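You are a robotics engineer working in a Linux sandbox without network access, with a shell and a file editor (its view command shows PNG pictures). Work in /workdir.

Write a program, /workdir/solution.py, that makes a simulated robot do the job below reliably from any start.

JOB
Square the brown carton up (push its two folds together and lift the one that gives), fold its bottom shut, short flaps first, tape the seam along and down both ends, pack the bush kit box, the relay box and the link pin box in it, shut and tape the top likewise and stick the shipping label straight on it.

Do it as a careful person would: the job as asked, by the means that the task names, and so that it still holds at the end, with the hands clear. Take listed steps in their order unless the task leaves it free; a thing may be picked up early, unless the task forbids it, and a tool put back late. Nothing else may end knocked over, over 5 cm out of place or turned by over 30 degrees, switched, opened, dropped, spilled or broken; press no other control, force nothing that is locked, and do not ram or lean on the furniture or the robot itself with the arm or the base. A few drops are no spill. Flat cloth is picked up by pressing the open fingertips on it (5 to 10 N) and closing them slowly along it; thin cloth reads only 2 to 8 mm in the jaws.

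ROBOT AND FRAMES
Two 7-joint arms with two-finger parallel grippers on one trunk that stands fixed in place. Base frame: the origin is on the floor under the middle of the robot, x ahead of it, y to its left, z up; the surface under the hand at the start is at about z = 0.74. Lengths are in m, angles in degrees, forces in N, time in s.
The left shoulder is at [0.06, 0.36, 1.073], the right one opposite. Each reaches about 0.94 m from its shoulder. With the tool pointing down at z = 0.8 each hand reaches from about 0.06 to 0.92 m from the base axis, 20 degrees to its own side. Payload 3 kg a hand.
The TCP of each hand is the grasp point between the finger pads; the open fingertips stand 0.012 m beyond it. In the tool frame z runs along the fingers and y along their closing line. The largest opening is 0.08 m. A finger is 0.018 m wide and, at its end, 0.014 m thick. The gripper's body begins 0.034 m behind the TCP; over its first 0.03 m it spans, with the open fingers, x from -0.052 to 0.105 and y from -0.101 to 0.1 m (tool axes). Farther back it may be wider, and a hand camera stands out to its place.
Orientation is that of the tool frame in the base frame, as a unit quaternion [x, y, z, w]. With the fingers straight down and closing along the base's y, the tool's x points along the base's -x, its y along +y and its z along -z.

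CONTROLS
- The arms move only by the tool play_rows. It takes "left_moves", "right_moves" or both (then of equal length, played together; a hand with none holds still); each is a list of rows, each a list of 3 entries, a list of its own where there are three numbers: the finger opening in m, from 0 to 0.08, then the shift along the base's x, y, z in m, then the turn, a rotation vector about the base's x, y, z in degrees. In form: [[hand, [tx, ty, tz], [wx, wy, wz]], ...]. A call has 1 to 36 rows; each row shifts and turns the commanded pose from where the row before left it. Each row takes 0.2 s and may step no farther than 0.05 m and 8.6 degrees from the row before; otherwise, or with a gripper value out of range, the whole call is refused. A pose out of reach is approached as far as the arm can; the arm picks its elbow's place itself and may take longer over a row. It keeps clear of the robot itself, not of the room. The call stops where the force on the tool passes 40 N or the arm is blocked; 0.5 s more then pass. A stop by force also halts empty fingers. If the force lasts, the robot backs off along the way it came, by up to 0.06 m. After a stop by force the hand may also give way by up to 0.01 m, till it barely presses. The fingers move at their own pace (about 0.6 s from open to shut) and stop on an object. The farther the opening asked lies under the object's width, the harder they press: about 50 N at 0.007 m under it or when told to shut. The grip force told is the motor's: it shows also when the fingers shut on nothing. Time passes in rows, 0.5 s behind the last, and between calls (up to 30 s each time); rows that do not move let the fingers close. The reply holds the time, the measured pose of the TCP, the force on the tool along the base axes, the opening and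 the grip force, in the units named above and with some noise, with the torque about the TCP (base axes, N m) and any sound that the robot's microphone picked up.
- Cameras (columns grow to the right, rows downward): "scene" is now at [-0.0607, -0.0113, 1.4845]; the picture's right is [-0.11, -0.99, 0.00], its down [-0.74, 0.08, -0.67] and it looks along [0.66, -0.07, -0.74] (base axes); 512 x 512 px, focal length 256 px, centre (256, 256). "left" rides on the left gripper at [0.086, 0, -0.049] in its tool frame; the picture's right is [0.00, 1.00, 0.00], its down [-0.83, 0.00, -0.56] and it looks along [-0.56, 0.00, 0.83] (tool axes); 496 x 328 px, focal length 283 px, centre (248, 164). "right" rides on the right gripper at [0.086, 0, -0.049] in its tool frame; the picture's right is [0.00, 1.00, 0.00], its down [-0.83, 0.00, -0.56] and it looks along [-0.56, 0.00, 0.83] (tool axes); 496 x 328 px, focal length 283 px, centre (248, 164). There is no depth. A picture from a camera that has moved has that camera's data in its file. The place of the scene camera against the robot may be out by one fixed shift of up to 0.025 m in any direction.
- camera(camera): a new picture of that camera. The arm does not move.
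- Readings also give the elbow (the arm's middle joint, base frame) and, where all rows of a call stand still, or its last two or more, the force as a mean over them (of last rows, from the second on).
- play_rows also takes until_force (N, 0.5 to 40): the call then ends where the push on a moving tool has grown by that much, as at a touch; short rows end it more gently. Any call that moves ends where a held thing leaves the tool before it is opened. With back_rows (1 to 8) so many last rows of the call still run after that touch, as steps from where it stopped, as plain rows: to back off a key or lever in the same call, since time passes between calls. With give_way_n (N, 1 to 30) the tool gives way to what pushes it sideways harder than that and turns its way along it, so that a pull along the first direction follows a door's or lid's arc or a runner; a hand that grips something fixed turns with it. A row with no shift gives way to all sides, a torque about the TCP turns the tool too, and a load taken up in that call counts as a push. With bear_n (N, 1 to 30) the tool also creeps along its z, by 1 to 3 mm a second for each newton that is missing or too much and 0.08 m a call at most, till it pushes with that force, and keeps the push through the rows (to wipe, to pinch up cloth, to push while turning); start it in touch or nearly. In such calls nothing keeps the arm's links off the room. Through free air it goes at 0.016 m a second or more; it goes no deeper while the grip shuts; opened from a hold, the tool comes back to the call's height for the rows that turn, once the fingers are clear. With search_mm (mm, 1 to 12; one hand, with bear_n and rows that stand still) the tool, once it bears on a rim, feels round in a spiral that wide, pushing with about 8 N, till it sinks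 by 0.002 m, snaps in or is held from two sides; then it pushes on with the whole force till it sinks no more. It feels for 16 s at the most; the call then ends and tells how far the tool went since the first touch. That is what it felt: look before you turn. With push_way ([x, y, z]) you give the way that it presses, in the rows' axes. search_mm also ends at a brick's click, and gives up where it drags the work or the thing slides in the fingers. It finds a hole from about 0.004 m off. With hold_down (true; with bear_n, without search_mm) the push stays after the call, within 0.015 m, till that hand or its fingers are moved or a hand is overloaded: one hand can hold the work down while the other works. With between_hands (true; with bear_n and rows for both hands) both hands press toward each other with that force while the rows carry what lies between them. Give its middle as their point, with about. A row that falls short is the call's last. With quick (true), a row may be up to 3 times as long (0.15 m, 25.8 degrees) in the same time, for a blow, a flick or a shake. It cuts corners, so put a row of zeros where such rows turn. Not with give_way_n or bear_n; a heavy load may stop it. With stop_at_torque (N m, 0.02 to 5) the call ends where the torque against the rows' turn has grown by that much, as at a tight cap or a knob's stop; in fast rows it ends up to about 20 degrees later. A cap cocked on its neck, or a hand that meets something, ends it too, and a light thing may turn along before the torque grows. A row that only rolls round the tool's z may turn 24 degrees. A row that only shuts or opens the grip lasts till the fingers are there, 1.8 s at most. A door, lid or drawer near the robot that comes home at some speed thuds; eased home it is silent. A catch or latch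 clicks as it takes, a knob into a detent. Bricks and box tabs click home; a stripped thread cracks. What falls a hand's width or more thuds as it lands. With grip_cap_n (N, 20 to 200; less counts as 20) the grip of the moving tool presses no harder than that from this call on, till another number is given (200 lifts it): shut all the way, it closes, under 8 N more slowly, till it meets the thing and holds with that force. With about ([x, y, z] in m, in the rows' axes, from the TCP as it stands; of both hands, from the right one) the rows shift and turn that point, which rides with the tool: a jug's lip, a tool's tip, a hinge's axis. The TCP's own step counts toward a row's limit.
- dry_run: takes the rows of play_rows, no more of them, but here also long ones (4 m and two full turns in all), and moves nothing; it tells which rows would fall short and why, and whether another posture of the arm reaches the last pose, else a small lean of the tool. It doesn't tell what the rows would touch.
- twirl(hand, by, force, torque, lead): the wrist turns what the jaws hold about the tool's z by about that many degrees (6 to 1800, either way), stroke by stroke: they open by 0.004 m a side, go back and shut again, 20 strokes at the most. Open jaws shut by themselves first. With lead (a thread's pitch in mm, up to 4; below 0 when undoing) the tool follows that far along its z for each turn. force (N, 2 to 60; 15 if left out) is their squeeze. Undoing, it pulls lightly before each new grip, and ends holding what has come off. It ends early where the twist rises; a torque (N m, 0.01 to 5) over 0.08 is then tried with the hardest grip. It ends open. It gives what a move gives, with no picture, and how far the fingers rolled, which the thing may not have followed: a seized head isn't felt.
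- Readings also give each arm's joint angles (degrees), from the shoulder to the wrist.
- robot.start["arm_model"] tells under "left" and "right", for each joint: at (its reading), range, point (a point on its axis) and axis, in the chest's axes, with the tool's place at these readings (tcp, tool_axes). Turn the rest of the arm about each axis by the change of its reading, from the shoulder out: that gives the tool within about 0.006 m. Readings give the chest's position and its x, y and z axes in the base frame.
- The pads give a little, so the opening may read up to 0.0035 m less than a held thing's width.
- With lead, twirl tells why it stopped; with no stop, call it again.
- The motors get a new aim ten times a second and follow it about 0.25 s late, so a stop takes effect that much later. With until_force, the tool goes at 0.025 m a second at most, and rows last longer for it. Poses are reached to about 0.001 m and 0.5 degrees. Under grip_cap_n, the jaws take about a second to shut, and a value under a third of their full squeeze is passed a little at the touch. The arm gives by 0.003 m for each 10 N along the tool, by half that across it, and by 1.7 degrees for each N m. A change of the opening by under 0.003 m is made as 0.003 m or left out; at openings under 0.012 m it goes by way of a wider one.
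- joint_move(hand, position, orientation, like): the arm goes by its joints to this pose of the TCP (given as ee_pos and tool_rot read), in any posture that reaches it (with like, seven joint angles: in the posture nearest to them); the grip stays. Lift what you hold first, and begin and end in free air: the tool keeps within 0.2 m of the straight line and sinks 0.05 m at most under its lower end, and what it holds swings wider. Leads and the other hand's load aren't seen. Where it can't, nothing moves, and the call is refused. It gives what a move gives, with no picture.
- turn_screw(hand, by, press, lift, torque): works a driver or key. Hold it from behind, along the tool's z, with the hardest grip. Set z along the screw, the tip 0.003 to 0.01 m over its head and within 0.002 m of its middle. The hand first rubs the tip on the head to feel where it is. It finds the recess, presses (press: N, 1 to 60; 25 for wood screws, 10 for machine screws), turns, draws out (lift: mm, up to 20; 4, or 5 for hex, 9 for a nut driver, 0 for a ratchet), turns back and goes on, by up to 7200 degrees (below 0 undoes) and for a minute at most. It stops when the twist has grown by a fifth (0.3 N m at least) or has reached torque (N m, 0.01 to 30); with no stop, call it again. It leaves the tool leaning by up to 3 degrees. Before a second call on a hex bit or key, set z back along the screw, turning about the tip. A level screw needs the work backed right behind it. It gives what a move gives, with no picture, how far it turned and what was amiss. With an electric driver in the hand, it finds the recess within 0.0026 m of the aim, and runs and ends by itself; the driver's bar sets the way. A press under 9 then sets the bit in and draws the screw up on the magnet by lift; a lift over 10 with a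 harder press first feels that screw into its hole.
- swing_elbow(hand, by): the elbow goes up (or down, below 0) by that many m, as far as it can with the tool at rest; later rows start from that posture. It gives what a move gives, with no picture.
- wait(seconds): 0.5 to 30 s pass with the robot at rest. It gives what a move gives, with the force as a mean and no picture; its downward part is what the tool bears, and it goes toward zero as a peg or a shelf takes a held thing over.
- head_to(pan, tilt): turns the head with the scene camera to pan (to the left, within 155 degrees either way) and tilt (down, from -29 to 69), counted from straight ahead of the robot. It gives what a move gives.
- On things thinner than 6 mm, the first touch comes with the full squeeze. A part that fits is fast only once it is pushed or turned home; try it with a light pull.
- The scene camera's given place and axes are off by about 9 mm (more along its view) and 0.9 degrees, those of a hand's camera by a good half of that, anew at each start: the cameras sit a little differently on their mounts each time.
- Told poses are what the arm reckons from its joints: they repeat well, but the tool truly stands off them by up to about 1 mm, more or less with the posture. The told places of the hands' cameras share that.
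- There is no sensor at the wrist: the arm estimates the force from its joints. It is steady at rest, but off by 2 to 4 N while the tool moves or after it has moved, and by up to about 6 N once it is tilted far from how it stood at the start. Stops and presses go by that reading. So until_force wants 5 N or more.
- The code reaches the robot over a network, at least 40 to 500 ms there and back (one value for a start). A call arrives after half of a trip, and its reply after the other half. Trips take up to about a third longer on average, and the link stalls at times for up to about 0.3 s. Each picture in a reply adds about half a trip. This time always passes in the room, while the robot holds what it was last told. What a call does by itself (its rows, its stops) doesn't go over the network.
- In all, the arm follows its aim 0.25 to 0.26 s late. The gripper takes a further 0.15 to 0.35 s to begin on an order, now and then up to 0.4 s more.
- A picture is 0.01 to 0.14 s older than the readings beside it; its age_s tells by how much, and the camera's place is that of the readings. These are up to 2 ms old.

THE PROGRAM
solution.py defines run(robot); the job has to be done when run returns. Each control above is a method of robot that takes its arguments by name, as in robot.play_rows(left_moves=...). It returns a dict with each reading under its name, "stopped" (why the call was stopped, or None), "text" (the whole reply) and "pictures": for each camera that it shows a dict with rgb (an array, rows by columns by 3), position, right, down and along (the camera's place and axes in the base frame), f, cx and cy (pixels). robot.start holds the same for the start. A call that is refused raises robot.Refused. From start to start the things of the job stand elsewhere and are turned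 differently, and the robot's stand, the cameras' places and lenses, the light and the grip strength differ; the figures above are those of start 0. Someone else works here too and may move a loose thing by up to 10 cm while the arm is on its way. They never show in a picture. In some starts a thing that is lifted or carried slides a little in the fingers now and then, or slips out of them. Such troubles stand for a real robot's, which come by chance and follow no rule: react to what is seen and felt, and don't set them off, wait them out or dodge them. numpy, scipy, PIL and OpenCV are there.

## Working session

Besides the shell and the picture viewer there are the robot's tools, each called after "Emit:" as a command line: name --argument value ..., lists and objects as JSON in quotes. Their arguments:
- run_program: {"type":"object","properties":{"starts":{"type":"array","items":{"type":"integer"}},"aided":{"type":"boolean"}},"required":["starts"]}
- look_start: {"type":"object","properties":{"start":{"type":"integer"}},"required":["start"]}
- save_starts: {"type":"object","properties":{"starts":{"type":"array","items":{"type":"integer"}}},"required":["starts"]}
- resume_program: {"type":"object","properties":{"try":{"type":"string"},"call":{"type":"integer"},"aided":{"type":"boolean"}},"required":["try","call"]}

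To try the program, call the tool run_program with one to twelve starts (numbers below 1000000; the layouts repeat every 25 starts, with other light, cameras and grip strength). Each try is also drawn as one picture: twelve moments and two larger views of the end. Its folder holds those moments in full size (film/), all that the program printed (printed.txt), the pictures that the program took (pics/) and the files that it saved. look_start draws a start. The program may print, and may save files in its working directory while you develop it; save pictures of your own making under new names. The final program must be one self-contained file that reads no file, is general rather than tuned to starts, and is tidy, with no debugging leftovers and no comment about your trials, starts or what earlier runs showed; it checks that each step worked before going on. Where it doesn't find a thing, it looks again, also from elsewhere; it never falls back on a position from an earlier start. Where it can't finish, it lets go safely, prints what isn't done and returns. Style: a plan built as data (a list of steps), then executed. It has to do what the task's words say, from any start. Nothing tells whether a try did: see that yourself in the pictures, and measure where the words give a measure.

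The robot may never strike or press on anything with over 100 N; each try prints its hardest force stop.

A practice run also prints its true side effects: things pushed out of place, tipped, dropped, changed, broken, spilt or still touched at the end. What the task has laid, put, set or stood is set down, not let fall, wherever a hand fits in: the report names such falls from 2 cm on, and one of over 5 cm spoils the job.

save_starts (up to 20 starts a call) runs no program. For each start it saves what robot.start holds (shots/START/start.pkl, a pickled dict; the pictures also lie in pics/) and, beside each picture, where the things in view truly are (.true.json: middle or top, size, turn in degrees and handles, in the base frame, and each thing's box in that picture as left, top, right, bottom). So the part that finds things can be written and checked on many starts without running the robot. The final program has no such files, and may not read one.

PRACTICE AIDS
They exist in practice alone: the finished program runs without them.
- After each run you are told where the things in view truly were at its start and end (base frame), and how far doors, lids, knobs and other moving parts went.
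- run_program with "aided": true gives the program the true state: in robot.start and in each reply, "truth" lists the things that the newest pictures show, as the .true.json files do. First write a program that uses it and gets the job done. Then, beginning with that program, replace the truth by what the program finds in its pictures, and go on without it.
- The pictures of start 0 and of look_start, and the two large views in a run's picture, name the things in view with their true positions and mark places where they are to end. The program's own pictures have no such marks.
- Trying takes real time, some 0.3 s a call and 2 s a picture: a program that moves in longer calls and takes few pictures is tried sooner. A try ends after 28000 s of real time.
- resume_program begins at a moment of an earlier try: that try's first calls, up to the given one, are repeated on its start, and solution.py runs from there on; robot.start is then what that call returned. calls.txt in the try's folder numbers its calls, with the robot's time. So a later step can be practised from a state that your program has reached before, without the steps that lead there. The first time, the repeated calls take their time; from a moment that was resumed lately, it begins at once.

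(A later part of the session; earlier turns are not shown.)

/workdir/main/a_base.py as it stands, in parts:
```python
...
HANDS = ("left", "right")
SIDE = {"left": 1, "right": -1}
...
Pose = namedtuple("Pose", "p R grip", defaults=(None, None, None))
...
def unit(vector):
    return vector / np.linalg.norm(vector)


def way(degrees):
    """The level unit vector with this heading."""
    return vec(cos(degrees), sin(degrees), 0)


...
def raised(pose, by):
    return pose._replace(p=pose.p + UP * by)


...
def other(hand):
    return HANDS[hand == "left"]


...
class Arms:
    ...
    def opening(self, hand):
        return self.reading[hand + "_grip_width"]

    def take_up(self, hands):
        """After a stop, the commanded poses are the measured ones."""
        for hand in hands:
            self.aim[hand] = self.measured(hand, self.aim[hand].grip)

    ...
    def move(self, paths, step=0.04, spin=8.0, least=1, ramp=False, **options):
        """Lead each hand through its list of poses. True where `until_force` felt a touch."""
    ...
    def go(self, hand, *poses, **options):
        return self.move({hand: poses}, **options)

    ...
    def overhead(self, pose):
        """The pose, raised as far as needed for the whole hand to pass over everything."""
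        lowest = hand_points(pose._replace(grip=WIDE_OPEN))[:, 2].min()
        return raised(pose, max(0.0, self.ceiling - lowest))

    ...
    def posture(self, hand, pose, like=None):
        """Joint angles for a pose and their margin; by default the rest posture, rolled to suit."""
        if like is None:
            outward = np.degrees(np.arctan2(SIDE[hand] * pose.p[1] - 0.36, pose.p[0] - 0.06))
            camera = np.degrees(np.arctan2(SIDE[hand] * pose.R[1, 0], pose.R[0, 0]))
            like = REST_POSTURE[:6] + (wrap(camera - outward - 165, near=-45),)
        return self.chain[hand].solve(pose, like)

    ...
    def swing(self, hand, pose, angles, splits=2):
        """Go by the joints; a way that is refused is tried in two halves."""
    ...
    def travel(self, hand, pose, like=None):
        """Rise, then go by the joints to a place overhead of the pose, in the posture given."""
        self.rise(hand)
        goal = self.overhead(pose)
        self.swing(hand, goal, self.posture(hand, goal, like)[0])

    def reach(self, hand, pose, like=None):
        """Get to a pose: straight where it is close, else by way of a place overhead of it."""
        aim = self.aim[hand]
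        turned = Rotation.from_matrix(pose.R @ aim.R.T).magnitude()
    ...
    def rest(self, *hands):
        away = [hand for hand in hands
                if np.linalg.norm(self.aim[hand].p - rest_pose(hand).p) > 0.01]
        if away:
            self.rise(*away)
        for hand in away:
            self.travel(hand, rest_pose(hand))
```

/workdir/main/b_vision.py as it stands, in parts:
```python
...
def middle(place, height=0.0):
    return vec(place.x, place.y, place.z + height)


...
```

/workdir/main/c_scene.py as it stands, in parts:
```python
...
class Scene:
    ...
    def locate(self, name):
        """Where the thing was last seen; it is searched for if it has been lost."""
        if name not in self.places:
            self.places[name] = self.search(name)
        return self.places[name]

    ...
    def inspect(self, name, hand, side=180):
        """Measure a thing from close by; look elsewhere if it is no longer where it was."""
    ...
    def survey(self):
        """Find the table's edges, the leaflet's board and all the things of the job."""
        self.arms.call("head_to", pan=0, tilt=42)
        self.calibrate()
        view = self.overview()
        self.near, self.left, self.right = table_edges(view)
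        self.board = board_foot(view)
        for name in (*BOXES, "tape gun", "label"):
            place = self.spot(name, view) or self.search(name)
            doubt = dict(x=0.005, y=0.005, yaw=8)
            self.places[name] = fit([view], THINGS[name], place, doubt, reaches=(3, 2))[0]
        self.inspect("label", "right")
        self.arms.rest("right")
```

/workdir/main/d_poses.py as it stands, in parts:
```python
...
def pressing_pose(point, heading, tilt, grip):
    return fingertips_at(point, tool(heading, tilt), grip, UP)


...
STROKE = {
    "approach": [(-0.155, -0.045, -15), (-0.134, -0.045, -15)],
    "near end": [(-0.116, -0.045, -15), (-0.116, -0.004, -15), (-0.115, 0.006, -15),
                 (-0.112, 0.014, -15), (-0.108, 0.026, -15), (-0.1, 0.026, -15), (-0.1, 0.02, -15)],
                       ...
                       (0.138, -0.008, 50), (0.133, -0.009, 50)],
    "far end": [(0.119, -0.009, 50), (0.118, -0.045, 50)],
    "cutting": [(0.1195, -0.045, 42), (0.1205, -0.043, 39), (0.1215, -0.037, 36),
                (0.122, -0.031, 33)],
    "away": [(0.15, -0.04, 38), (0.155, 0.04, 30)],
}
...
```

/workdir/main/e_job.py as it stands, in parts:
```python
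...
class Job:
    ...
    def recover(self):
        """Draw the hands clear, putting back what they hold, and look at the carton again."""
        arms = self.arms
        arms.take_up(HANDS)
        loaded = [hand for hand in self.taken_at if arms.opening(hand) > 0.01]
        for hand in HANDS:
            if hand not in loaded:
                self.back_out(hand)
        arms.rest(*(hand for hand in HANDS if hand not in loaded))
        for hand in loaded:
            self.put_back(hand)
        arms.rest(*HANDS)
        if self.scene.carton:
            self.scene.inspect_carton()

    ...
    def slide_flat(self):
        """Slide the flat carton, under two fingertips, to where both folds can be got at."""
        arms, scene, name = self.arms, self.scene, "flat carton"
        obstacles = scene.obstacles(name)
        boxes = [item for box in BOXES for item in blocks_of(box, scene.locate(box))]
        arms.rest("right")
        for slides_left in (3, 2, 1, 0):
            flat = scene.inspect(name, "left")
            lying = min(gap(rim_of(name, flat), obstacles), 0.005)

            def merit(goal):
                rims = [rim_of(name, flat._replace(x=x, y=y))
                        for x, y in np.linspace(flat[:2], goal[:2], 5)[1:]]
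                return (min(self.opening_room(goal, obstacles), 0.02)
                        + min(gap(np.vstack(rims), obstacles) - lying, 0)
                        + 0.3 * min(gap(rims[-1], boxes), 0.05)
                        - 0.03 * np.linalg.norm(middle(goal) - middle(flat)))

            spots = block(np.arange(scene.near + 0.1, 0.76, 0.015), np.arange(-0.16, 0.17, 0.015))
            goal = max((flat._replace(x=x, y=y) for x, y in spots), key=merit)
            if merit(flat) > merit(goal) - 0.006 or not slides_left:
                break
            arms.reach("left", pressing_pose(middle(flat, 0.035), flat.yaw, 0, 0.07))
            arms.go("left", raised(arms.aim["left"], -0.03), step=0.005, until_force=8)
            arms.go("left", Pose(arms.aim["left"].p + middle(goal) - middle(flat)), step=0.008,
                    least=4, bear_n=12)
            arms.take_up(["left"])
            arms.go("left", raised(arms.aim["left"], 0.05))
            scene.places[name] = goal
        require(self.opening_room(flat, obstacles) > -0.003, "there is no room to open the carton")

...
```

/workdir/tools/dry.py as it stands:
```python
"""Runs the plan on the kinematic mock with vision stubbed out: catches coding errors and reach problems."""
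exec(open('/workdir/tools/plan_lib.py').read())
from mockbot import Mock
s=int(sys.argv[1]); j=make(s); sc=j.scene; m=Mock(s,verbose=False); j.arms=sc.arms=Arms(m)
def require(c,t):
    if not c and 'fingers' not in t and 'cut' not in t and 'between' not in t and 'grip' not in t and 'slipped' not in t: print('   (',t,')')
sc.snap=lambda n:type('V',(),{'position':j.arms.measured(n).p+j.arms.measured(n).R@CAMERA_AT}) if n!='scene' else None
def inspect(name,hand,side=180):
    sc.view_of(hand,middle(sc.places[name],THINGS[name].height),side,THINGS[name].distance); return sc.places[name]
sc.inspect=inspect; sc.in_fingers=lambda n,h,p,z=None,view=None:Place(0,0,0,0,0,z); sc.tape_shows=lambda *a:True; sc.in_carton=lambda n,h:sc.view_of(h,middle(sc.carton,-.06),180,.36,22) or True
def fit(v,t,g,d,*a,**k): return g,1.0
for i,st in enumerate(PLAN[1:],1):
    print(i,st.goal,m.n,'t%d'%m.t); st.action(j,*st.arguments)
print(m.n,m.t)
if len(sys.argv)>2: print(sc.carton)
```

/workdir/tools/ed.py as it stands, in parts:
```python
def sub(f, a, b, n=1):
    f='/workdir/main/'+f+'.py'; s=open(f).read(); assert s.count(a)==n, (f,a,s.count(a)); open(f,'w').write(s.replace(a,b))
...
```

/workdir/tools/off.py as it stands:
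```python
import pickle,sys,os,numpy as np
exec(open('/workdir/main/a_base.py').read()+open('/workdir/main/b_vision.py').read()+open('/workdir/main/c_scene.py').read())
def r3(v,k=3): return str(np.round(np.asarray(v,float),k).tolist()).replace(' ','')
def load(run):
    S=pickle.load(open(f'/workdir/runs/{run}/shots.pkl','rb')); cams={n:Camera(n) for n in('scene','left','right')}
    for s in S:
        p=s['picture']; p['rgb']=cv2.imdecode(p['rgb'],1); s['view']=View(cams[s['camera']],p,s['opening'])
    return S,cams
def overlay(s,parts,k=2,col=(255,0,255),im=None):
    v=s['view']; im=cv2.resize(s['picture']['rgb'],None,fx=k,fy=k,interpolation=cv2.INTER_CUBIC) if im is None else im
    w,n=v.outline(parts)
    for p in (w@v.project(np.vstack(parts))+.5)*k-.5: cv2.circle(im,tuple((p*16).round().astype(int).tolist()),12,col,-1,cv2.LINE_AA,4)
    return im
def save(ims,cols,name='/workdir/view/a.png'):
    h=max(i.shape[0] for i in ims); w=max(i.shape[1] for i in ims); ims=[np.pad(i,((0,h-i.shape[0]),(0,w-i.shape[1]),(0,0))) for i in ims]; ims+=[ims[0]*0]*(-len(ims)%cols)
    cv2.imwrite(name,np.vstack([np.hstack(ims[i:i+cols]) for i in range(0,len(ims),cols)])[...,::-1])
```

View /workdir/view/a.png

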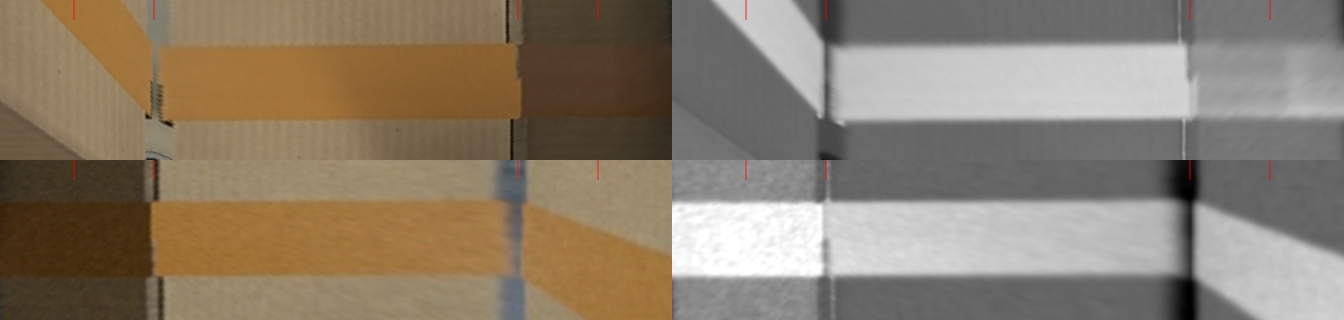

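```bash
cd /workdir && cat tools/ed.py && python - <<'E'
exec(open('tools/ed.py').read())
sub('e_job','''        arms.rest("right")
        for slides_left in (3, 2, 1, 0):
            flat = scene.inspect(name, "left")
''','''        for slides_left in (3, 2, 1, 0):
            hand = HANDS[int(scene.locate(name).y < -0.01)]
            arms.rest(other(hand))
            flat = scene.inspect(name, hand)
''')
sub('e_job','''            arms.reach("left", pressing_pose(middle(flat, 0.035), flat.yaw, 0, 0.07))
            arms.go("left", raised(arms.aim["left"], -0.03), step=0.005, until_force=8)
            arms.go("left", Pose(arms.aim["left"].p + middle(goal) - middle(flat)), step=0.008,
                    least=4, bear_n=12)
            arms.take_up(["left"])
            arms.go("left", raised(arms.aim["left"], 0.05))
''','''            heading = flat.yaw + 90 - 90 * SIDE[hand]
            point = middle(flat, 0.035) - way(heading) * 0.035
            arms.reach(hand, pressing_pose(point, heading, 0, 0.07))
            arms.go(hand, raised(arms.aim[hand], -0.03), step=0.005, until_force=8)
            arms.go(hand, Pose(arms.aim[hand].p + middle(goal) - middle(flat)), step=0.008,
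                    least=4, bear_n=12)
            arms.take_up([hand])
            arms.go(hand, raised(arms.aim[hand], 0.05))
''')
sub('e_job','''        loaded = [hand for hand in self.taken_at if arms.opening(hand) > 0.01]
''','''        if self.taken_at:
            arms.move({hand: [Pose()] for hand in self.taken_at}, least=6)
        loaded = [hand for hand in self.taken_at if arms.opening(hand) > 0.01]
''')
sub('a_base','''        goal = self.overhead(pose)
        self.swing(hand, goal, self.posture(hand, goal, like)[0])
''','''        goal = self.overhead(pose)
        homeward = unit((self.chain[hand].points[0] - goal.p) * (1, 1, 0))
        goals = [goal._replace(p=goal.p + homeward * nearer) for nearer in (0, 0.02, 0.04)]
        goal = next((goal for goal in goals if self.posture(hand, goal, like)[1] > 2), goal)
        self.swing(hand, goal, self.posture(hand, goal, like)[0])
''')
E
grep -n "#44\|#45\|#46\|#47" runs/085_start3/calls.txt | head; sed -n 40,52p runs/085_start3/calls.txt | cut -c1-160
```

```text
def sub(f, a, b, n=1):
    f='/workdir/main/'+f+'.py'; s=open(f).read(); assert s.count(a)==n, (f,a,s.count(a)); open(f,'w').write(s.replace(a,b))
def between(f, a, b, new):
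    f='/workdir/main/'+f+'.py'; s=open(f).read(); i=s.index(a); j=s.index(b,i) if b else len(s); open(f,'w').write(s[:i]+new+s[j:])
40 82.2 s camera
41 84.7 s play_rows
42 87.8 s play_rows
43 90.2 s play_rows
44 92.0 s play_rows
45 93.4 s play_rows
46 96.0 s play_rows
47 97.4 s play_rows
48 98.9 s play_rows
49 100.5 s play_rows
50 103.3 s play_rows
51 105.0 s joint_move
52 105.4 s camera
```

```bash
cd /workdir && for s in 3 9 8 21; do echo == $s; python tools/dry.py $s 2>&1 | grep -v "gap" | cut -c1-140 | head -24 | tr '\n' ';'; echo; done
```

```text
== 3
1 move the boxes out of the way 0 t0; 16 l m 9 e8 z0.84 [-18,61,13,63,-15,72,-94]  <<<;2 make room round the flat carton 19 t39;3 move the boxes that it hemmed in 30 t68;4 square the carton up 48 t99;5 turn the carton's ends to the hands 63 t145;6 fold the short bottom flaps 76 t170;7 turn the carton for taping 92 t222;8 fold the long bottom flaps 105 t248;9 tape the bottom 117 t279;126 l m 2 e0 z1.01 [9,-63,6,172,108,57,58]  <<<;138 l m 3 e0 z1.01 [11,-39,21,165,135,57,33]  <<<;10 put the tape gun back 186 t404;11 make sure of the bottom tape 192 t416;12 turn the carton over 204 t445;13 spread the top flaps 221 t488;14 pack the relay box 229 t508;15 pack the bush kit box 243 t542;16 pack the link pin box 266 t591;17 raise the top flaps 280 t624;18 turn the carton's ends to the hands 290 t650;19 fold the short top flaps 303 t678;20 turn the carton for taping 319 t731;21 fold the long top flaps 332 t758;
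== 9
1 move the boxes out of the way 0 t0;2 make room round the flat carton 21 t44;3 move the boxes that it hemmed in 32 t71;4 square the carton up 32 t71;5 turn the carton's ends to the hands 46 t115;6 fold the short bottom flaps 59 t141;7 turn the carton for taping 75 t193;8 fold the long bottom flaps 88 t218;9 tape the bottom 100 t249;152 l m 0 e36 z1.00 [5,71,14,34,87,54,119]  <<<;153 l m 0 e0 z1.00 [4,68,15,40,89,53,119]  <<<;154 l m 2 e0 z1.00 [3,65,16,45,90,53,116]  <<<;155 l m 4 e0 z1.00 [2,63,16,49,91,52,115]  <<<;10 put the tape gun back 169 t375;11 make sure of the bottom tape 175 t387;12 turn the carton over 187 t416;13 spread the top flaps 204 t458;14 pack the relay box 212 t479;15 pack the bush kit box 226 t513;16 pack the link pin box 240 t547;247 l m 0 e4 z0.85 [34,35,-4,84,3,61,119]  <<<;248 l m 0 e2 z0.93 [36,42,-6,86,5,52,118]  <<<;249 l m 0 e0 z0.82 [40,53,-11,84,13,44,114]  <<<;250 l m 4 e0 z0.82 [41,54,-12,84,13,44,114]  <<<;
== 8
1 move the boxes out of the way 0 t0;2 make room round the flat carton 21 t44;3 move the boxes that it hemmed in 32 t72;4 square the carton up 42 t93;5 turn the carton's ends to the hands 57 t139;6 fold the short bottom flaps 70 t165;7 turn the carton for taping 86 t216;8 fold the long bottom flaps 99 t242;9 tape the bottom 111 t273;133 l m 4 e0 z1.00 [13,-2,33,143,156,54,1]  <<<;10 put the tape gun back 180 t398;11 make sure of the bottom tape 186 t411;12 turn the carton over 198 t440;13 spread the top flaps 215 t482;14 pack the relay box 223 t503;15 pack the bush kit box 237 t537;16 pack the link pin box 251 t571;258 l m 0 e4 z0.85 [34,26,-3,99,2,55,119]  <<<;259 l m 0 e2 z0.93 [36,33,-6,101,4,46,118]  <<<;260 l m 0 e0 z0.82 [40,46,-10,98,12,37,113]  <<<;261 l m 5 e0 z0.82 [41,46,-11,98,13,37,113]  <<<;262 l m 3 e0 z0.85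 [45,27,-17,98,9,57,115]  <<<;263 l m 2 e0 z1.01 [46,22,-18,92,7,67,116]  <<<;17 raise the top flaps 265 t604;
== 21
1 move the boxes out of the way 0 t0;2 make room round the flat carton 32 t67;3 move the boxes that it hemmed in 44 t96;4 square the carton up 44 t96;5 turn the carton's ends to the hands 58 t140;6 fold the short bottom flaps 71 t166;7 turn the carton for taping 87 t218;8 fold the long bottom flaps 100 t244;9 tape the bottom 112 t275;10 put the tape gun back 181 t400;11 make sure of the bottom tape 187 t412;12 turn the carton over 199 t441;13 spread the top flaps 216 t483;14 pack the relay box 224 t504;15 pack the bush kit box 238 t538;16 pack the link pin box 252 t572;259 l m 0 e0 z0.85 [30,26,-1,99,1,55,118]  <<<;260 l m 0 e0 z0.93 [31,33,-3,101,2,46,118]  <<<;261 l m 1 e0 z0.82 [36,45,-8,99,9,37,113]  <<<;263 l m 4 e0 z0.85 [41,26,-14,99,7,56,114]  <<<;264 l m 3 e0 z1.01 [42,22,-15,93,6,66,115]  <<<;17 raise the top flaps 266 t605;18 turn the carton's ends to the hands 276 t631;19 fold the short top flaps 289 t659;
```

```bash
cd /workdir && for s in 1 2 5; do python tools/unroll.py 085_start$s 12 2; cp view/a.png view/u$s.png; done; python -c "
import cv2,numpy as np
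cv2.imwrite('/workdir/view/a.png',np.vstack([cv2.imread('/workdir/view/u%d.png'%s) for s in (1,2,5)]))"
```

```text
250 left near [ 0.17  0.07 -0.02 -0.07 -0.08 -0.07 -0.02 -0.01] far [0.09 0.07 0.07 0.07 0.08 0.08 0.01 0.  ] top 0.16
255 right near [ 0.26  0.21  0.21  0.21  0.21  0.2  -0.   -0.  ] far [ 0.18  0.14  0.12  0.09  0.05  0.03  0.01 -0.01] top 0.16
225 left near [ 0.18  0.1   0.   -0.06 -0.09 -0.09 -0.05 -0.01] far [0.11 0.08 0.07 0.07 0.08 0.08 0.04 0.  ] top 0.17
230 right near [0.28 0.22 0.22 0.22 0.22 0.22 0.01 0.  ] far [ 0.19  0.14  0.12  0.09  0.05  0.03  0.01 -0.  ] top 0.17
247 left near [ 0.19  0.09 -0.   -0.06 -0.08 -0.08 -0.04 -0.01] far [0.1  0.08 0.07 0.07 0.08 0.07 0.01 0.  ] top 0.16
252 right near [0.28 0.21 0.21 0.21 0.2  0.21 0.   0.  ] far [ 0.16  0.14  0.12  0.08  0.04  0.02  0.   -0.01] top 0.16
```

View /workdir/view/a.png

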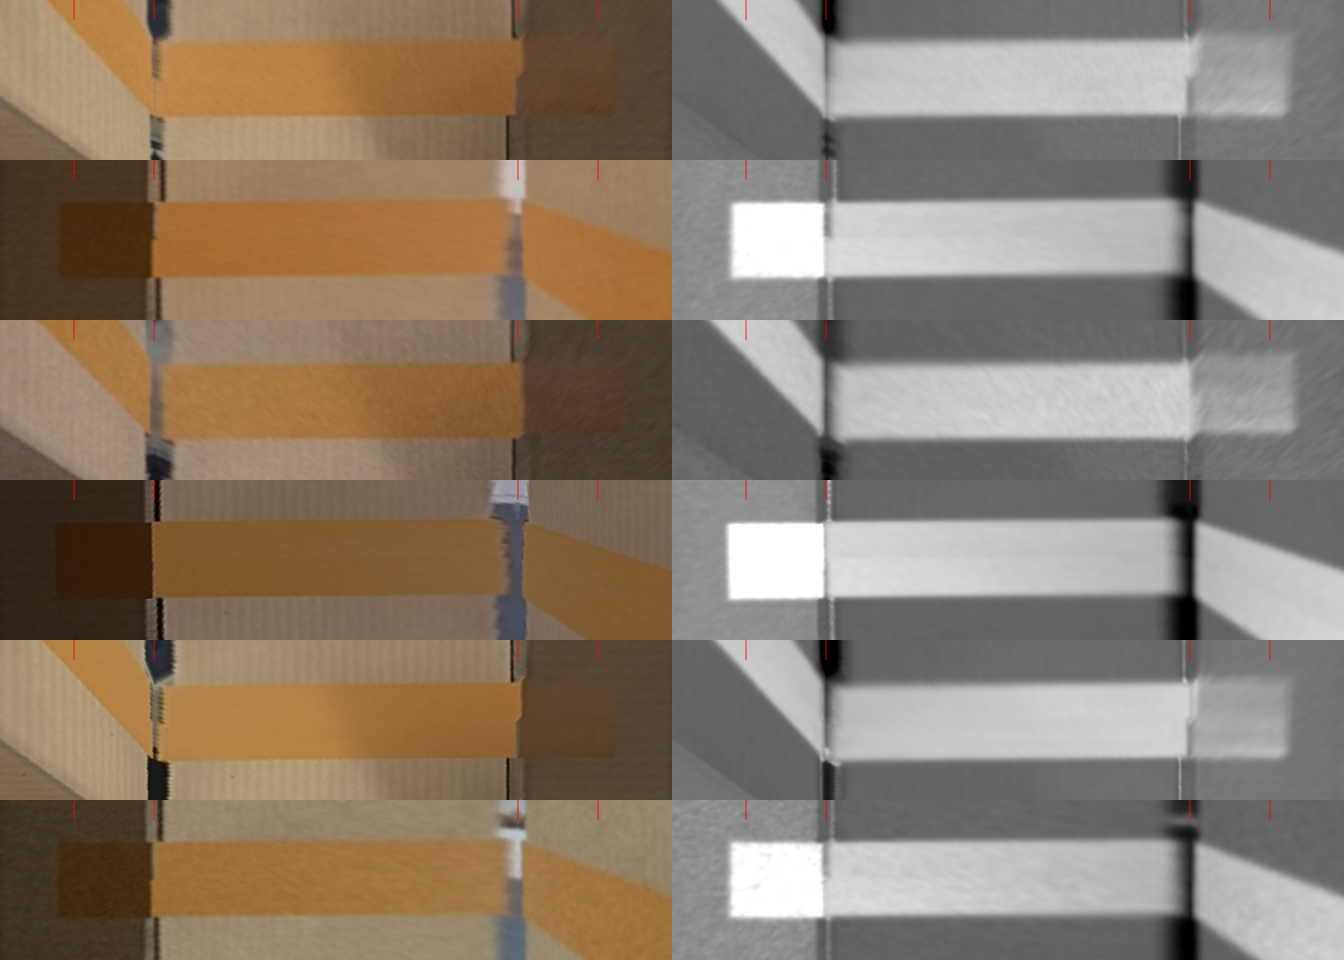

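```bash
cd /workdir && python - <<'E'
exec(open('tools/ed.py').read())
sub('d_poses','"approach": [(-0.155, -0.045, -15), (-0.134, -0.045, -15)]','"approach": [(-0.155, -0.041, -15), (-0.134, -0.041, -15)]')
sub('d_poses','"near end": [(-0.116, -0.045, -15),','"near end": [(-0.116, -0.041, -15),')
sub('d_poses','(0.118, -0.045, 50)]','(0.118, -0.038, 50)]')
sub('d_poses','''[(0.1195, -0.045, 42), (0.1205, -0.043, 39), (0.1215, -0.037, 36),
                (0.122, -0.031, 33)]''','''[(0.1195, -0.038, 42), (0.1205, -0.036, 39), (0.1215, -0.032, 36),
                (0.122, -0.028, 33)]''')
sub('d_poses','"away": [(0.15, -0.04, 38)','"away": [(0.15, -0.034, 38)')
E
tools/B tries=6
```

```text
(no output)
```

Emit:
run_program --starts '[3,9,8,12,18,19,21,23]' --aided true

```text
start 3: the program ran to its end; ended at 1390 s after 601 calls; force stops 0; side effects: none; picture: runs/086_start3/film.png
truly, at the start (base frame, m): brown carton middle [0.759, -0.018, 0.742], turned -93.0 degrees; bush kit box middle [0.616, -0.405, 0.758], turned -141.0 degrees; brown carton inside top [0.715, -0.015, 0.818], turned -93.0 degrees; relay box middle [0.592, 0.153, 0.758], turned -124.0 degrees; link pin box middle [0.803, 0.136, 0.755], turned -1.0 degrees; shipping label middle [0.761, -0.36, 0.815], turned -107.0 degrees; brown carton left bottom flap middle [0.676, 0.022, 0.748], turned to 0.0 degrees (shut 90.0, open 0.0); brown carton right bottom flap middle [0.665, -0.198, 0.744], turned to -0.0 degrees (shut 90.0, open 0.0); red tape gun middle [0.777, 0.301, 0.769], turned 13.0 degrees; brown carton back bottom flap middle [0.663, -0.163, 0.751], turned to 0.0 degrees (shut 90.0, open 0.0); brown carton front bottom flap middle [0.671, -0.013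, 0.742], turned to 0.0 degrees (shut 90.0, open 0.0); brown carton left wall middle [0.761, 0.017, 0.748], turned to 2.0 degrees (shut 90.0, open 0.0); label feeder middle [0.786, -0.367, 0.777], turned -107.0 degrees; brown carton back wall middle [0.751, -0.168, 0.751], turned to 178.0 degrees (shut 90.0, open 0.0)
truly, at the end (base frame, m): brown carton middle [0.663, -0.109, 0.792], turned -155.0 degrees; shipping label middle [0.614, -0.008, 0.845], turned -66.0 degrees; label feeder middle [0.786, -0.367, 0.777], turned -107.0 degrees
truly, parts that move: brown carton left bottom flap turns from 90 (shut) to 0 (open) degrees: 0 at the start, 0 to 94.7 on the way, 89.7 at the end; brown carton right bottom flap turns from 90 (shut) to 0 (open) degrees: -0 at the start, -0 to 92.6 on the way, 89.7 at the end; brown carton back bottom flap turns from 90 (shut) to 0 (open) degrees: 0 at the start, -1.4 to 90.3 on the way, 90 at the end; brown carton front bottom flap turns from 90 (shut) to 0 (open) degrees: 0 at the start, -1.3 to 90.3 on the way, 90.2 at the end; brown carton left wall turns from 90 (shut) to 0 (open) degrees: 2 at the start, 2 to 135 on the way, 90.1 at the end; brown carton back wall turns from 90 (shut) to 0 (open) degrees: 178 at the start, 45 to 178 on the way, 89.9 at the end; brown carton left top flap turns from 90 (shut) to 0 (open) degrees: 0 at the start, -2.2 to 93.5 on the way, 89.9 at the end; brown carton front top flap turns from 90 (shut) to 0 (open) degrees: 0 at the start, -46.1 to 90.3 on the way, 90.2 at the end

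start 9: the program ran to its end; ended at 498 s after 230 calls; force stops 4, the hardest at 56 N; side effects: none; picture: runs/086_start9/film.png
truly, at the start (base frame, m): brown carton middle [0.715, -0.119, 0.742], turned -94.0 degrees; bush kit box middle [0.677, -0.531, 0.758], turned 90.0 degrees; brown carton inside top [0.67, -0.115, 0.818], turned -94.0 degrees; relay box middle [0.593, 0.052, 0.758], turned 12.0 degrees; link pin box middle [0.7, 0.07, 0.755], turned -28.0 degrees; shipping label middle [0.825, -0.477, 0.815], turned -90.0 degrees; brown carton left bottom flap middle [0.632, -0.077, 0.748], turned to 0.0 degrees (shut 90.0, open 0.0); brown carton front bottom flap middle [0.626, -0.112, 0.742], turned to 0.0 degrees (shut 90.0, open 0.0); brown carton right bottom flap middle [0.616, -0.297, 0.744], turned to -0.0 degrees (shut 90.0, open 0.0); brown carton back bottom flap middle [0.615, -0.262, 0.751], turned to 0.0 degrees (shut 90.0, open 0.0); brown carton left wall middle [0.717, -0.084, 0.748], turned to 2.0 degrees (shut 90.0, open 0.0); brown carton back wall middle [0.703, -0.268, 0.751], turned to 178.0 degrees (shut 90.0, open 0.0); label feeder middle [0.851, -0.476, 0.777], turned -90.0 degrees; brown carton left top flap middle [0.802, -0.09, 0.748], turned to 0.0 degrees (shut 90.0, open 0.0); brown carton back top flap middle [0.792, -0.275, 0.751], turned to 0.0 degrees (shut 90.0, open 0.0)
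truly, at the end (base frame, m): brown carton middle [0.635, 0.131, 0.866], turned -156.0 degrees; bush kit box middle [0.677, -0.531, 0.758], turned 90.0 degrees; brown carton inside top [0.667, 0.061, 0.911], turned -156.0 degrees; relay box middle [0.66, 0.435, 0.758], turned 0.0 degrees; link pin box middle [0.761, 0.435, 0.755], turned -90.0 degrees; shipping label middle [0.825, -0.477, 0.815], turned -90.0 degrees; brown carton front bottom flap middle [0.645, 0.108, 0.946], turned to 40.4 degrees (shut 90.0, open 0.0); brown carton back bottom flap middle [0.688, 0.013, 0.946], turned to 40.4 degrees (shut 90.0, open 0.0); brown carton right bottom flap middle [0.599, 0.03, 0.916], turned to 86.0 degrees (shut 90.0, open 0.0); brown carton right wall middle [0.565, 0.015, 0.866], turned to 89.9 degrees (shut 90.0, open 0.0); brown carton left bottom flap middle [0.734, 0.091, 0.916], turned to 86.0 degrees (shut 90.0, open 0.0); brown carton back wall middle [0.698, -0.009, 0.866], turned to 90.1 degrees (shut 90.0, open 0.0); brown carton left wall middle [0.769, 0.106, 0.866], turned to 89.9 degrees (shut 90.0, open 0.0); brown carton right top flap middle [0.565, 0.015, 0.782], turned to -0.0 degrees (shut 90.0, open 0.0); brown carton front top flap middle [0.635, 0.131, 0.778], turned to -1.0 degrees (shut 90.0, open 0.0)
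truly, parts that move: brown carton left bottom flap turns from 90 (shut) to 0 (open) degrees: 0 at the start, 0 to 94.4 on the way, 86 at the end; brown carton front bottom flap turns from 90 (shut) to 0 (open) degrees: 0 at the start, -1.7 to 79.1 on the way, 40.4 at the end; brown carton right bottom flap turns from 90 (shut) to 0 (open) degrees: -0 at the start, -0 to 92.1 on the way, 86 at the end; brown carton back bottom flap turns from 90 (shut) to 0 (open) degrees: 0 at the start, -1.8 to 88 on the way, 40.4 at the end; brown carton left wall turns from 90 (shut) to 0 (open) degrees: 2 at the start, 2 to 135 on the way, 89.9 at the end; brown carton back wall turns from 90 (shut) to 0 (open) degrees: 178 at the start, 45 to 178 on the way, 90.1 at the end; brown carton left top flap turns from 90 (shut) to 0 (open) degrees: 0 at the start, 0 to 0.3 on the way, 0.3 at the end; brown carton back top flap turns from 90 (shut) to 0 (open) degrees: 0 at the start, 0 to 3 on the way, 1.6 at the end

start 8: the program ran to its end; ended at 213 s after 132 calls; force stops 0; side effects: none; picture: runs/086_start8/film.png
truly, at the start (base frame, m): brown carton middle [0.709, -0.05, 0.742], turned -91.0 degrees; bush kit box middle [0.67, -0.483, 0.758], turned 71.0 degrees; brown carton inside top [0.664, -0.05, 0.818], turned -91.0 degrees; relay box middle [0.59, 0.121, 0.758], turned -84.0 degrees; link pin box middle [0.777, 0.156, 0.755], turned -8.0 degrees; shipping label middle [0.802, -0.402, 0.815], turned -112.0 degrees; brown carton right bottom flap middle [0.621, -0.234, 0.744], turned to -0.0 degrees (shut 90.0, open 0.0); brown carton back bottom flap middle [0.617, -0.199, 0.751], turned to 0.0 degrees (shut 90.0, open 0.0); brown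 carton back wall middle [0.706, -0.2, 0.751], turned to 178.0 degrees (shut 90.0, open 0.0); red tape gun middle [0.709, 0.283, 0.769], turned 10.0 degrees; brown carton left bottom flap middle [0.624, -0.014, 0.748], turned to 0.0 degrees (shut 90.0, open 0.0); brown carton left wall middle [0.709, -0.015, 0.748], turned to 2.0 degrees (shut 90.0, open 0.0); label feeder middle [0.826, -0.411, 0.777], turned -112.0 degrees; brown carton back top flap middle [0.795, -0.202, 0.751], turned to 0.0 degrees (shut 90.0, open 0.0); brown carton front bottom flap middle [0.62, -0.049, 0.742], turned to 0.0 degrees (shut 90.0, open 0.0); brown carton left top flap middle [0.794, -0.017, 0.748], turned to 0.0 degrees (shut 90.0, open 0.0)
truly, at the end (base frame, m): brown carton middle [0.658, -0.027, 0.742], turned -91.0 degrees; bush kit box middle [0.67, -0.483, 0.758], turned 71.0 degrees; brown carton inside top [0.613, -0.026, 0.818], turned -91.0 degrees; relay box middle [0.656, 0.482, 0.758], turned 0.0 degrees; link pin box middle [0.742, 0.482, 0.755], turned -90.0 degrees; shipping label middle [0.802, -0.402, 0.815], turned -112.0 degrees; red tape gun middle [0.709, 0.283, 0.769], turned 10.0 degrees; brown carton right bottom flap middle [0.568, -0.21, 0.744], turned to -0.0 degrees (shut 90.0, open 0.0)
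truly, parts that move: brown carton right bottom flap turns from 90 (shut) to 0 (open) degrees: -0 at the start, -0 to -0 on the way, -0 at the end; brown carton back bottom flap turns from 90 (shut) to 0 (open) degrees: 0 at the start, 0 to 0 on the way, 0 at the end; brown carton back wall turns from 90 (shut) to 0 (open) degrees: 178 at the start, 178 to 178 on the way, 178 at the end; brown carton left bottom flap turns from 90 (shut) to 0 (open) degrees: 0 at the start, 0 to 0 on the way, 0 at the end; brown carton left wall turns from 90 (shut) to 0 (open) degrees: 2 at the start, 2 to 2 on the way, 2 at the end; brown carton back top flap turns from 90 (shut) to 0 (open) degrees: 0 at the start, 0 to 0 on the way, 0 at the end; brown carton front bottom flap turns from 90 (shut) to 0 (open) degrees: 0 at the start, 0 to 0 on the way, 0 at the end; brown carton left top flap turns from 90 (shut) to 0 (open) degrees: 0 at the start, 0 to 0 on the way, 0 at the end

start 12: the program ran to its end; ended at 1150 s after 599 calls; force stops 0; side effects: none; picture: runs/086_start12/film.png
truly, at the start (base frame, m): brown carton middle [0.688, 0.037, 0.742], turned -72.0 degrees; bush kit box middle [0.581, -0.306, 0.758], turned -69.0 degrees; brown carton inside top [0.646, 0.024, 0.818], turned -72.0 degrees; relay box middle [0.831, 0.23, 0.758], turned -79.0 degrees; link pin box middle [0.646, 0.228, 0.755], turned 150.0 degrees; shipping label middle [0.708, -0.307, 0.815], turned -77.0 degrees; brown carton back bottom flap middle [0.649, -0.132, 0.751], turned to 0.0 degrees (shut 90.0, open 0.0); brown carton left wall middle [0.678, 0.071, 0.748], turned to 2.0 degrees (shut 90.0, open 0.0); brown carton left bottom flap middle [0.597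, 0.045, 0.748], turned to 0.0 degrees (shut 90.0, open 0.0); label feeder middle [0.733, -0.301, 0.777], turned -77.0 degrees; red tape gun middle [0.815, 0.367, 0.769], turned -1.0 degrees; brown carton left top flap middle [0.759, 0.096, 0.748], turned to 0.0 degrees (shut 90.0, open 0.0); brown carton front bottom flap middle [0.604, 0.01, 0.742], turned to 0.0 degrees (shut 90.0, open 0.0); brown carton front top flap middle [0.773, 0.064, 0.742], turned to 0.0 degrees (shut 90.0, open 0.0); brown carton back wall middle [0.733, -0.106, 0.751], turned to 178.0 degrees (shut 90.0, open 0.0)
truly, at the end (base frame, m): brown carton middle [0.671, -0.017, 0.792], turned -155.0 degrees; shipping label middle [0.62, 0.082, 0.845], turned -65.0 degrees; label feeder middle [0.733, -0.301, 0.777], turned -77.0 degrees
truly, parts that move: brown carton back bottom flap turns from 90 (shut) to 0 (open) degrees: 0 at the start, -1.5 to 90.3 on the way, 90.1 at the end; brown carton left wall turns from 90 (shut) to 0 (open) degrees: 2 at the start, 2 to 135 on the way, 89.9 at the end; brown carton left bottom flap turns from 90 (shut) to 0 (open) degrees: 0 at the start, 0 to 95.2 on the way, 89.7 at the end; brown carton left top flap turns from 90 (shut) to 0 (open) degrees: 0 at the start, 0 to 93.8 on the way, 89.9 at the end; brown carton front bottom flap turns from 90 (shut) to 0 (open) degrees: 0 at the start, -1.3 to 90.3 on the way, 90.2 at the end; brown carton front top flap turns from 90 (shut) to 0 (open) degrees: 0 at the start, -46.4 to 90.3 on the way, 90.2 at the end; brown carton back wall turns from 90 (shut) to 0 (open) degrees: 178 at the start, 45 to 178 on the way, 90.1 at the end; brown carton back top flap turns from 90 (shut) to 0 (open)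 degrees: 0 at the start, -46 to 90.3 on the way, 90.3 at the end

start 18: the program ran to its end; ended at 262 s after 150 calls; force stops 0; side effects: none; picture: runs/086_start18/film.png
truly, at the start (base frame, m): brown carton middle [0.735, 0.095, 0.742], turned -98.0 degrees; bush kit box middle [0.62, -0.25, 0.758], turned -70.0 degrees; brown carton inside top [0.691, 0.102, 0.818], turned -98.0 degrees; relay box middle [0.595, 0.285, 0.758], turned -153.0 degrees; link pin box middle [0.801, 0.281, 0.755], turned -6.0 degrees; shipping label middle [0.711, -0.248, 0.815], turned -92.0 degrees; label feeder middle [0.737, -0.249, 0.777], turned -92.0 degrees; brown carton right bottom flap middle [0.625, -0.076, 0.744], turned to -0.0 degrees (shut 90.0, open 0.0); brown carton back bottom flap middle [0.626, -0.041, 0.751], turned to 0.0 degrees (shut 90.0, open 0.0); brown carton left bottom flap middle [0.656, 0.142, 0.748], turned to 0.0 degrees (shut 90.0, open 0.0); brown carton right wall middle [0.709, -0.088, 0.744], turned to 2.0 degrees (shut 90.0, open 0.0); brown carton front bottom flap middle [0.647, 0.108, 0.742], turned to 0.0 degrees (shut 90.0, open 0.0); red tape gun middle [0.769, 0.461, 0.769], turned -5.0 degrees; brown carton back wall middle [0.714, -0.053, 0.751], turned to 178.0 degrees (shut 90.0, open 0.0); brown carton left wall middle [0.74, 0.13, 0.748], turned to 2.0 degrees (shut 90.0, open 0.0); brown carton back top flap middle [0.802, -0.066, 0.751], turned to 0.0 degrees (shut 90.0, open 0.0)
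truly, at the end (base frame, m): bush kit box middle [0.667, -0.471, 0.758], turned -82.0 degrees; brown carton inside top [0.631, 0.155, 0.818], turned -98.0 degrees; relay box middle [0.66, 0.644, 0.758], turned -180.0 degrees; link pin box middle [0.76, 0.646, 0.755], turned -90.0 degrees; shipping label middle [0.711, -0.248, 0.815], turned -92.0 degrees; red tape gun middle [0.769, 0.461, 0.769], turned -5.0 degrees
truly, parts that move: brown carton right bottom flap turns from 90 (shut) to 0 (open) degrees: -0 at the start, -0 to -0 on the way, -0 at the end; brown carton back bottom flap turns from 90 (shut) to 0 (open) degrees: 0 at the start, 0 to 0 on the way, 0 at the end; brown carton left bottom flap turns from 90 (shut) to 0 (open) degrees: 0 at the start, 0 to 0 on the way, 0 at the end; brown carton right wall turns from 90 (shut) to 0 (open) degrees: 2 at the start, 2 to 2 on the way, 2 at the end; brown carton front bottom flap turns from 90 (shut) to 0 (open) degrees: 0 at the start, 0 to 0 on the way, 0 at the end; brown carton back wall turns from 90 (shut) to 0 (open) degrees: 178 at the start, 178 to 178 on the way, 178 at the end; brown carton left wall turns from 90 (shut) to 0 (open) degrees: 2 at the start, 2 to 2 on the way, 2 at the end; brown carton back top flap turns from 90 (shut) to 0 (open) degrees: 0 at the start, 0 to 0 on the way, 0 at the end

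start 19: the program ran to its end; ended at 334 s after 185 calls; force stops 0; side effects: none; picture: runs/086_start19/film.png
truly, at the start (base frame, m): brown carton middle [0.679, 0.061, 0.742], turned -79.0 degrees; bush kit box middle [0.618, -0.314, 0.758], turned -106.0 degrees; brown carton inside top [0.635, 0.052, 0.818], turned -79.0 degrees; relay box middle [0.718, 0.246, 0.758], turned -166.0 degrees; link pin box middle [0.554, 0.256, 0.755], turned -90.0 degrees; shipping label middle [0.757, -0.281, 0.815], turned -106.0 degrees; brown carton back bottom flap middle [0.621, -0.104, 0.751], turned to 0.0 degrees (shut 90.0, open 0.0); label feeder middle [0.782, -0.288, 0.777], turned -106.0 degrees; brown carton back wall middle [0.709, -0.086, 0.751], turned to 178.0 degrees (shut 90.0, open 0.0); brown carton left bottom flap middle [0.589, 0.078, 0.748], turned to 0.0 degrees (shut 90.0, open 0.0); brown carton back top flap middle [0.796, -0.069, 0.751], turned to 0.0 degrees (shut 90.0, open 0.0); brown carton front bottom flap middle [0.592, 0.043, 0.742], turned to 0.0 degrees (shut 90.0, open 0.0); brown carton left wall middle [0.672, 0.095, 0.748], turned to 2.0 degrees (shut 90.0, open 0.0); brown carton left top flap middle [0.755, 0.112, 0.748], turned to 0.0 degrees (shut 90.0, open 0.0); brown carton front top flap middle [0.766, 0.078, 0.742], turned to 0.0 degrees (shut 90.0, open 0.0)
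truly, at the end (base frame, m): bush kit box middle [0.66, -0.465, 0.758], turned -90.0 degrees; brown carton inside top [0.62, 0.173, 0.818], turned -78.0 degrees; relay box middle [0.661, 0.63, 0.758], turned -180.0 degrees; link pin box middle [0.76, 0.645, 0.755], turned -90.0 degrees; shipping label middle [0.757, -0.281, 0.815], turned -106.0 degrees; brown carton left bottom flap middle [0.574, 0.199, 0.748], turned to 0.0 degrees (shut 90.0, open 0.0); brown carton front bottom flap middle [0.577, 0.164, 0.742], turned to 0.0 degrees (shut 90.0, open 0.0); brown carton back bottom flap middle [0.607, 0.017, 0.751], turned to 0.0 degrees (shut 90.0, open 0.0); brown carton right bottom flap middle [0.618, -0.017, 0.744], turned to -0.0 degrees (shut 90.0, open 0.0); brown carton left wall middle [0.657, 0.216, 0.748], turned to 2.0 degrees (shut 90.0, open 0.0); brown carton back wall middle [0.694, 0.035, 0.751], turned to 178.0 degrees (shut 90.0, open 0.0); brown carton right wall middle [0.701, 0.0, 0.744], turned to 2.0 degrees (shut 90.0, open 0.0)
truly, parts that move: brown carton back bottom flap turns from 90 (shut) to 0 (open) degrees: 0 at the start, 0 to 0 on the way, 0 at the end; brown carton back wall turns from 90 (shut) to 0 (open) degrees: 178 at the start, 178 to 178 on the way, 178 at the end; brown carton left bottom flap turns from 90 (shut) to 0 (open) degrees: 0 at the start, 0 to 0 on the way, 0 at the end; brown carton back top flap turns from 90 (shut) to 0 (open) degrees: 0 at the start, 0 to 0 on the way, 0 at the end; brown carton front bottom flap turns from 90 (shut) to 0 (open) degrees: 0 at the start, 0 to 0 on the way, 0 at the end; brown carton left wall turns from 90 (shut) to 0 (open) degrees: 2 at the start, 2 to 2 on the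 way, 2 at the end; brown carton left top flap turns from 90 (shut) to 0 (open) degrees: 0 at the start, 0 to 0 on the way, 0 at the end; brown carton front top flap turns from 90 (shut) to 0 (open) degrees: 0 at the start, 0 to 0 on the way, 0 at the end

start 21: the program ran to its end; ended at 613 s after 334 calls; force stops 1, the hardest at 48 N; side effects: none; picture: runs/086_start21/film.png
truly, at the start (base frame, m): brown carton middle [0.725, -0.025, 0.742], turned -90.0 degrees; bush kit box middle [0.658, -0.359, 0.758], turned 92.0 degrees; brown carton inside top [0.68, -0.025, 0.818], turned -90.0 degrees; relay box middle [0.64, 0.15, 0.758], turned -98.0 degrees; link pin box middle [0.78, 0.118, 0.755], turned -167.0 degrees; shipping label middle [0.795, -0.39, 0.815], turned -90.0 degrees; brown carton back bottom flap middle [0.636, -0.175, 0.751], turned to 0.0 degrees (shut 90.0, open 0.0); red tape gun middle [0.744, 0.269, 0.769], turned 10.0 degrees; brown carton back wall middle [0.725, -0.175, 0.751], turned to 178.0 degrees (shut 90.0, open 0.0); brown carton left bottom flap middle [0.64, 0.01, 0.748], turned to 0.0 degrees (shut 90.0, open 0.0); brown carton left wall middle [0.725, 0.01, 0.748], turned to 2.0 degrees (shut 90.0, open 0.0); brown carton front bottom flap middle [0.636, -0.025, 0.742], turned to 0.0 degrees (shut 90.0, open 0.0); brown carton back top flap middle [0.814, -0.175, 0.751], turned to 0.0 degrees (shut 90.0, open 0.0); brown carton left top flap middle [0.81, 0.01, 0.748], turned to 0.0 degrees (shut 90.0, open 0.0); label feeder middle [0.821, -0.39, 0.777], turned -90.0 degrees; brown carton front top flap middle [0.814, -0.025, 0.742], turned to 0.0 degrees (shut 90.0, open 0.0)
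truly, at the end (base frame, m): brown carton middle [0.634, 0.081, 0.866], turned -101.0 degrees; bush kit box middle [0.658, -0.359, 0.758], turned 92.0 degrees; brown carton inside top [0.71, 0.067, 0.911], turned -101.0 degrees; relay box middle [0.66, 0.48, 0.758], turned 180.0 degrees; link pin box middle [0.76, 0.48, 0.755], turned -90.0 degrees; shipping label middle [0.795, -0.39, 0.815], turned -90.0 degrees; brown carton front bottom flap middle [0.66, 0.077, 0.945], turned to 42.4 degrees (shut 90.0, open 0.0); brown carton right bottom flap middle [0.696, -0.006, 0.916], turned to 86.2 degrees (shut 90.0, open 0.0); brown carton left bottom flap middle [0.724, 0.139, 0.916], turned to 86.2 degrees (shut 90.0, open 0.0); brown carton back bottom flap middle [0.76, 0.057, 0.946], turned to 41.9 degrees (shut 90.0, open 0.0); brown carton right wall middle [0.688, -0.043, 0.866], turned to 89.9 degrees (shut 90.0, open 0.0); brown carton left wall middle [0.731, 0.176, 0.866], turned to 89.9 degrees (shut 90.0, open 0.0); brown carton back wall middle [0.785, 0.052, 0.866], turned to 90.1 degrees (shut 90.0, open 0.0); brown carton right top flap middle [0.688, -0.043, 0.782], turned to -0.0 degrees (shut 90.0, open 0.0); brown carton left top flap middle [0.731, 0.176, 0.782], turned to 0.0 degrees (shut 90.0, open 0.0)
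truly, parts that move: brown carton back bottom flap turns from 90 (shut) to 0 (open) degrees: 0 at the start, -0.4 to 87.7 on the way, 41.9 at the end; brown carton back wall turns from 90 (shut) to 0 (open) degrees: 178 at the start, 45 to 178 on the way, 90.1 at the end; brown carton left bottom flap turns from 90 (shut) to 0 (open) degrees: 0 at the start, 0 to 94.8 on the way, 86.2 at the end; brown carton left wall turns from 90 (shut) to 0 (open) degrees: 2 at the start, 2 to 135 on the way, 89.9 at the end; brown carton front bottom flap turns from 90 (shut) to 0 (open) degrees: 0 at the start, 0 to 79 on the way, 42.4 at the end; brown carton back top flap turns from 90 (shut) to 0 (open) degrees: 0 at the start, -0.2 to 2.8 on the way, 1.9 at the end; brown carton left top flap turns from 90 (shut) to 0 (open) degrees: 0 at the start, 0 to 0 on the way, 0 at the end; brown carton front top flap turns from 90 (shut) to 0 (open) degrees: 0 at the start, -2.9 to 1.9 on the way, -0.7 at the end

start 23: the program ran to its end; ended at 332 s after 166 calls; force stops 1, the hardest at 40 N; side effects: none; picture: runs/086_start23/film.png
truly, at the start (base frame, m): bush kit box middle [0.697, -0.281, 0.758], turned 156.0 degrees; brown carton inside top [0.686, 0.116, 0.818], turned -111.0 degrees; relay box middle [0.559, 0.2, 0.758], turned 109.0 degrees; link pin box middle [0.649, 0.275, 0.755], turned 1.0 degrees; shipping label middle [0.825, -0.205, 0.815], turned -113.0 degrees; brown carton right wall middle [0.662, -0.073, 0.744], turned to 2.0 degrees (shut 90.0, open 0.0); brown carton right bottom flap middle [0.583, -0.043, 0.744], turned to -0.0 degrees (shut 90.0, open 0.0); brown carton back wall middle [0.675, -0.04, 0.751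], turned to 178.0 degrees (shut 90.0, open 0.0); brown carton back bottom flap middle [0.591, -0.009, 0.751], turned to 0.0 degrees (shut 90.0, open 0.0); brown carton right top flap middle [0.742, -0.103, 0.744], turned to -0.0 degrees (shut 90.0, open 0.0); brown carton back top flap middle [0.758, -0.071, 0.751], turned to 0.0 degrees (shut 90.0, open 0.0); label feeder middle [0.849, -0.216, 0.777], turned -113.0 degrees; brown carton left bottom flap middle [0.66, 0.163, 0.748], turned to 0.0 degrees (shut 90.0, open 0.0); brown carton front bottom flap middle [0.644, 0.132, 0.742], turned to 0.0 degrees (shut 90.0, open 0.0); brown carton left wall middle [0.74, 0.133, 0.748], turned to 2.0 degrees (shut 90.0, open 0.0)
truly, at the end (base frame, m): brown carton middle [0.719, 0.128, 0.841], turned -110.0 degrees; bush kit box middle [0.66, -0.51, 0.758], turned -90.0 degrees; brown carton inside top [0.655, 0.078, 0.875], turned -110.0 degrees; relay box middle [0.659, 0.585, 0.758], turned 0.0 degrees; link pin box middle [0.761, 0.614, 0.755], turned -89.0 degrees; shipping label middle [0.825, -0.205, 0.815], turned -113.0 degrees; brown carton left bottom flap middle [0.63, 0.13, 0.942], turned to 0.0 degrees (shut 90.0, open 0.0); brown carton front bottom flap middle [0.636, 0.157, 0.841], turned to 0.0 degrees (shut 90.0, open 0.0); red tape gun middle [0.729, 0.46, 0.769], turned 2.0 degrees; brown carton left wall middle [0.71, 0.102, 0.942], turned to 63.3 degrees (shut 90.0, open 0.0)
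truly, parts that move: brown carton right wall turns from 90 (shut) to 0 (open) degrees: 2 at the start, 2 to 134.6 on the way, 63.3 at the end; brown carton right bottom flap turns from 90 (shut) to 0 (open) degrees: -0 at the start, -0 to -0 on the way, -0 at the end; brown carton back wall turns from 90 (shut) to 0 (open) degrees: 178 at the start, 45.4 to 178 on the way, 116.7 at the end; brown carton back bottom flap turns from 90 (shut) to 0 (open) degrees: 0 at the start, 0 to 0 on the way, 0 at the end; brown carton right top flap turns from 90 (shut) to 0 (open) degrees: -0 at the start, -0 to -0 on the way, 0 at the end; brown carton back top flap turns from 90 (shut) to 0 (open) degrees: 0 at the start, 0 to 0 on the way, 0 at the end; brown carton left bottom flap turns from 90 (shut) to 0 (open) degrees: 0 at the start, 0 to 0 on the way, 0 at the end; brown carton front bottom flap turns from 90 (shut) to 0 (open) degrees: 0 at the start, 0 to 0 on the way, 0 at the end
```

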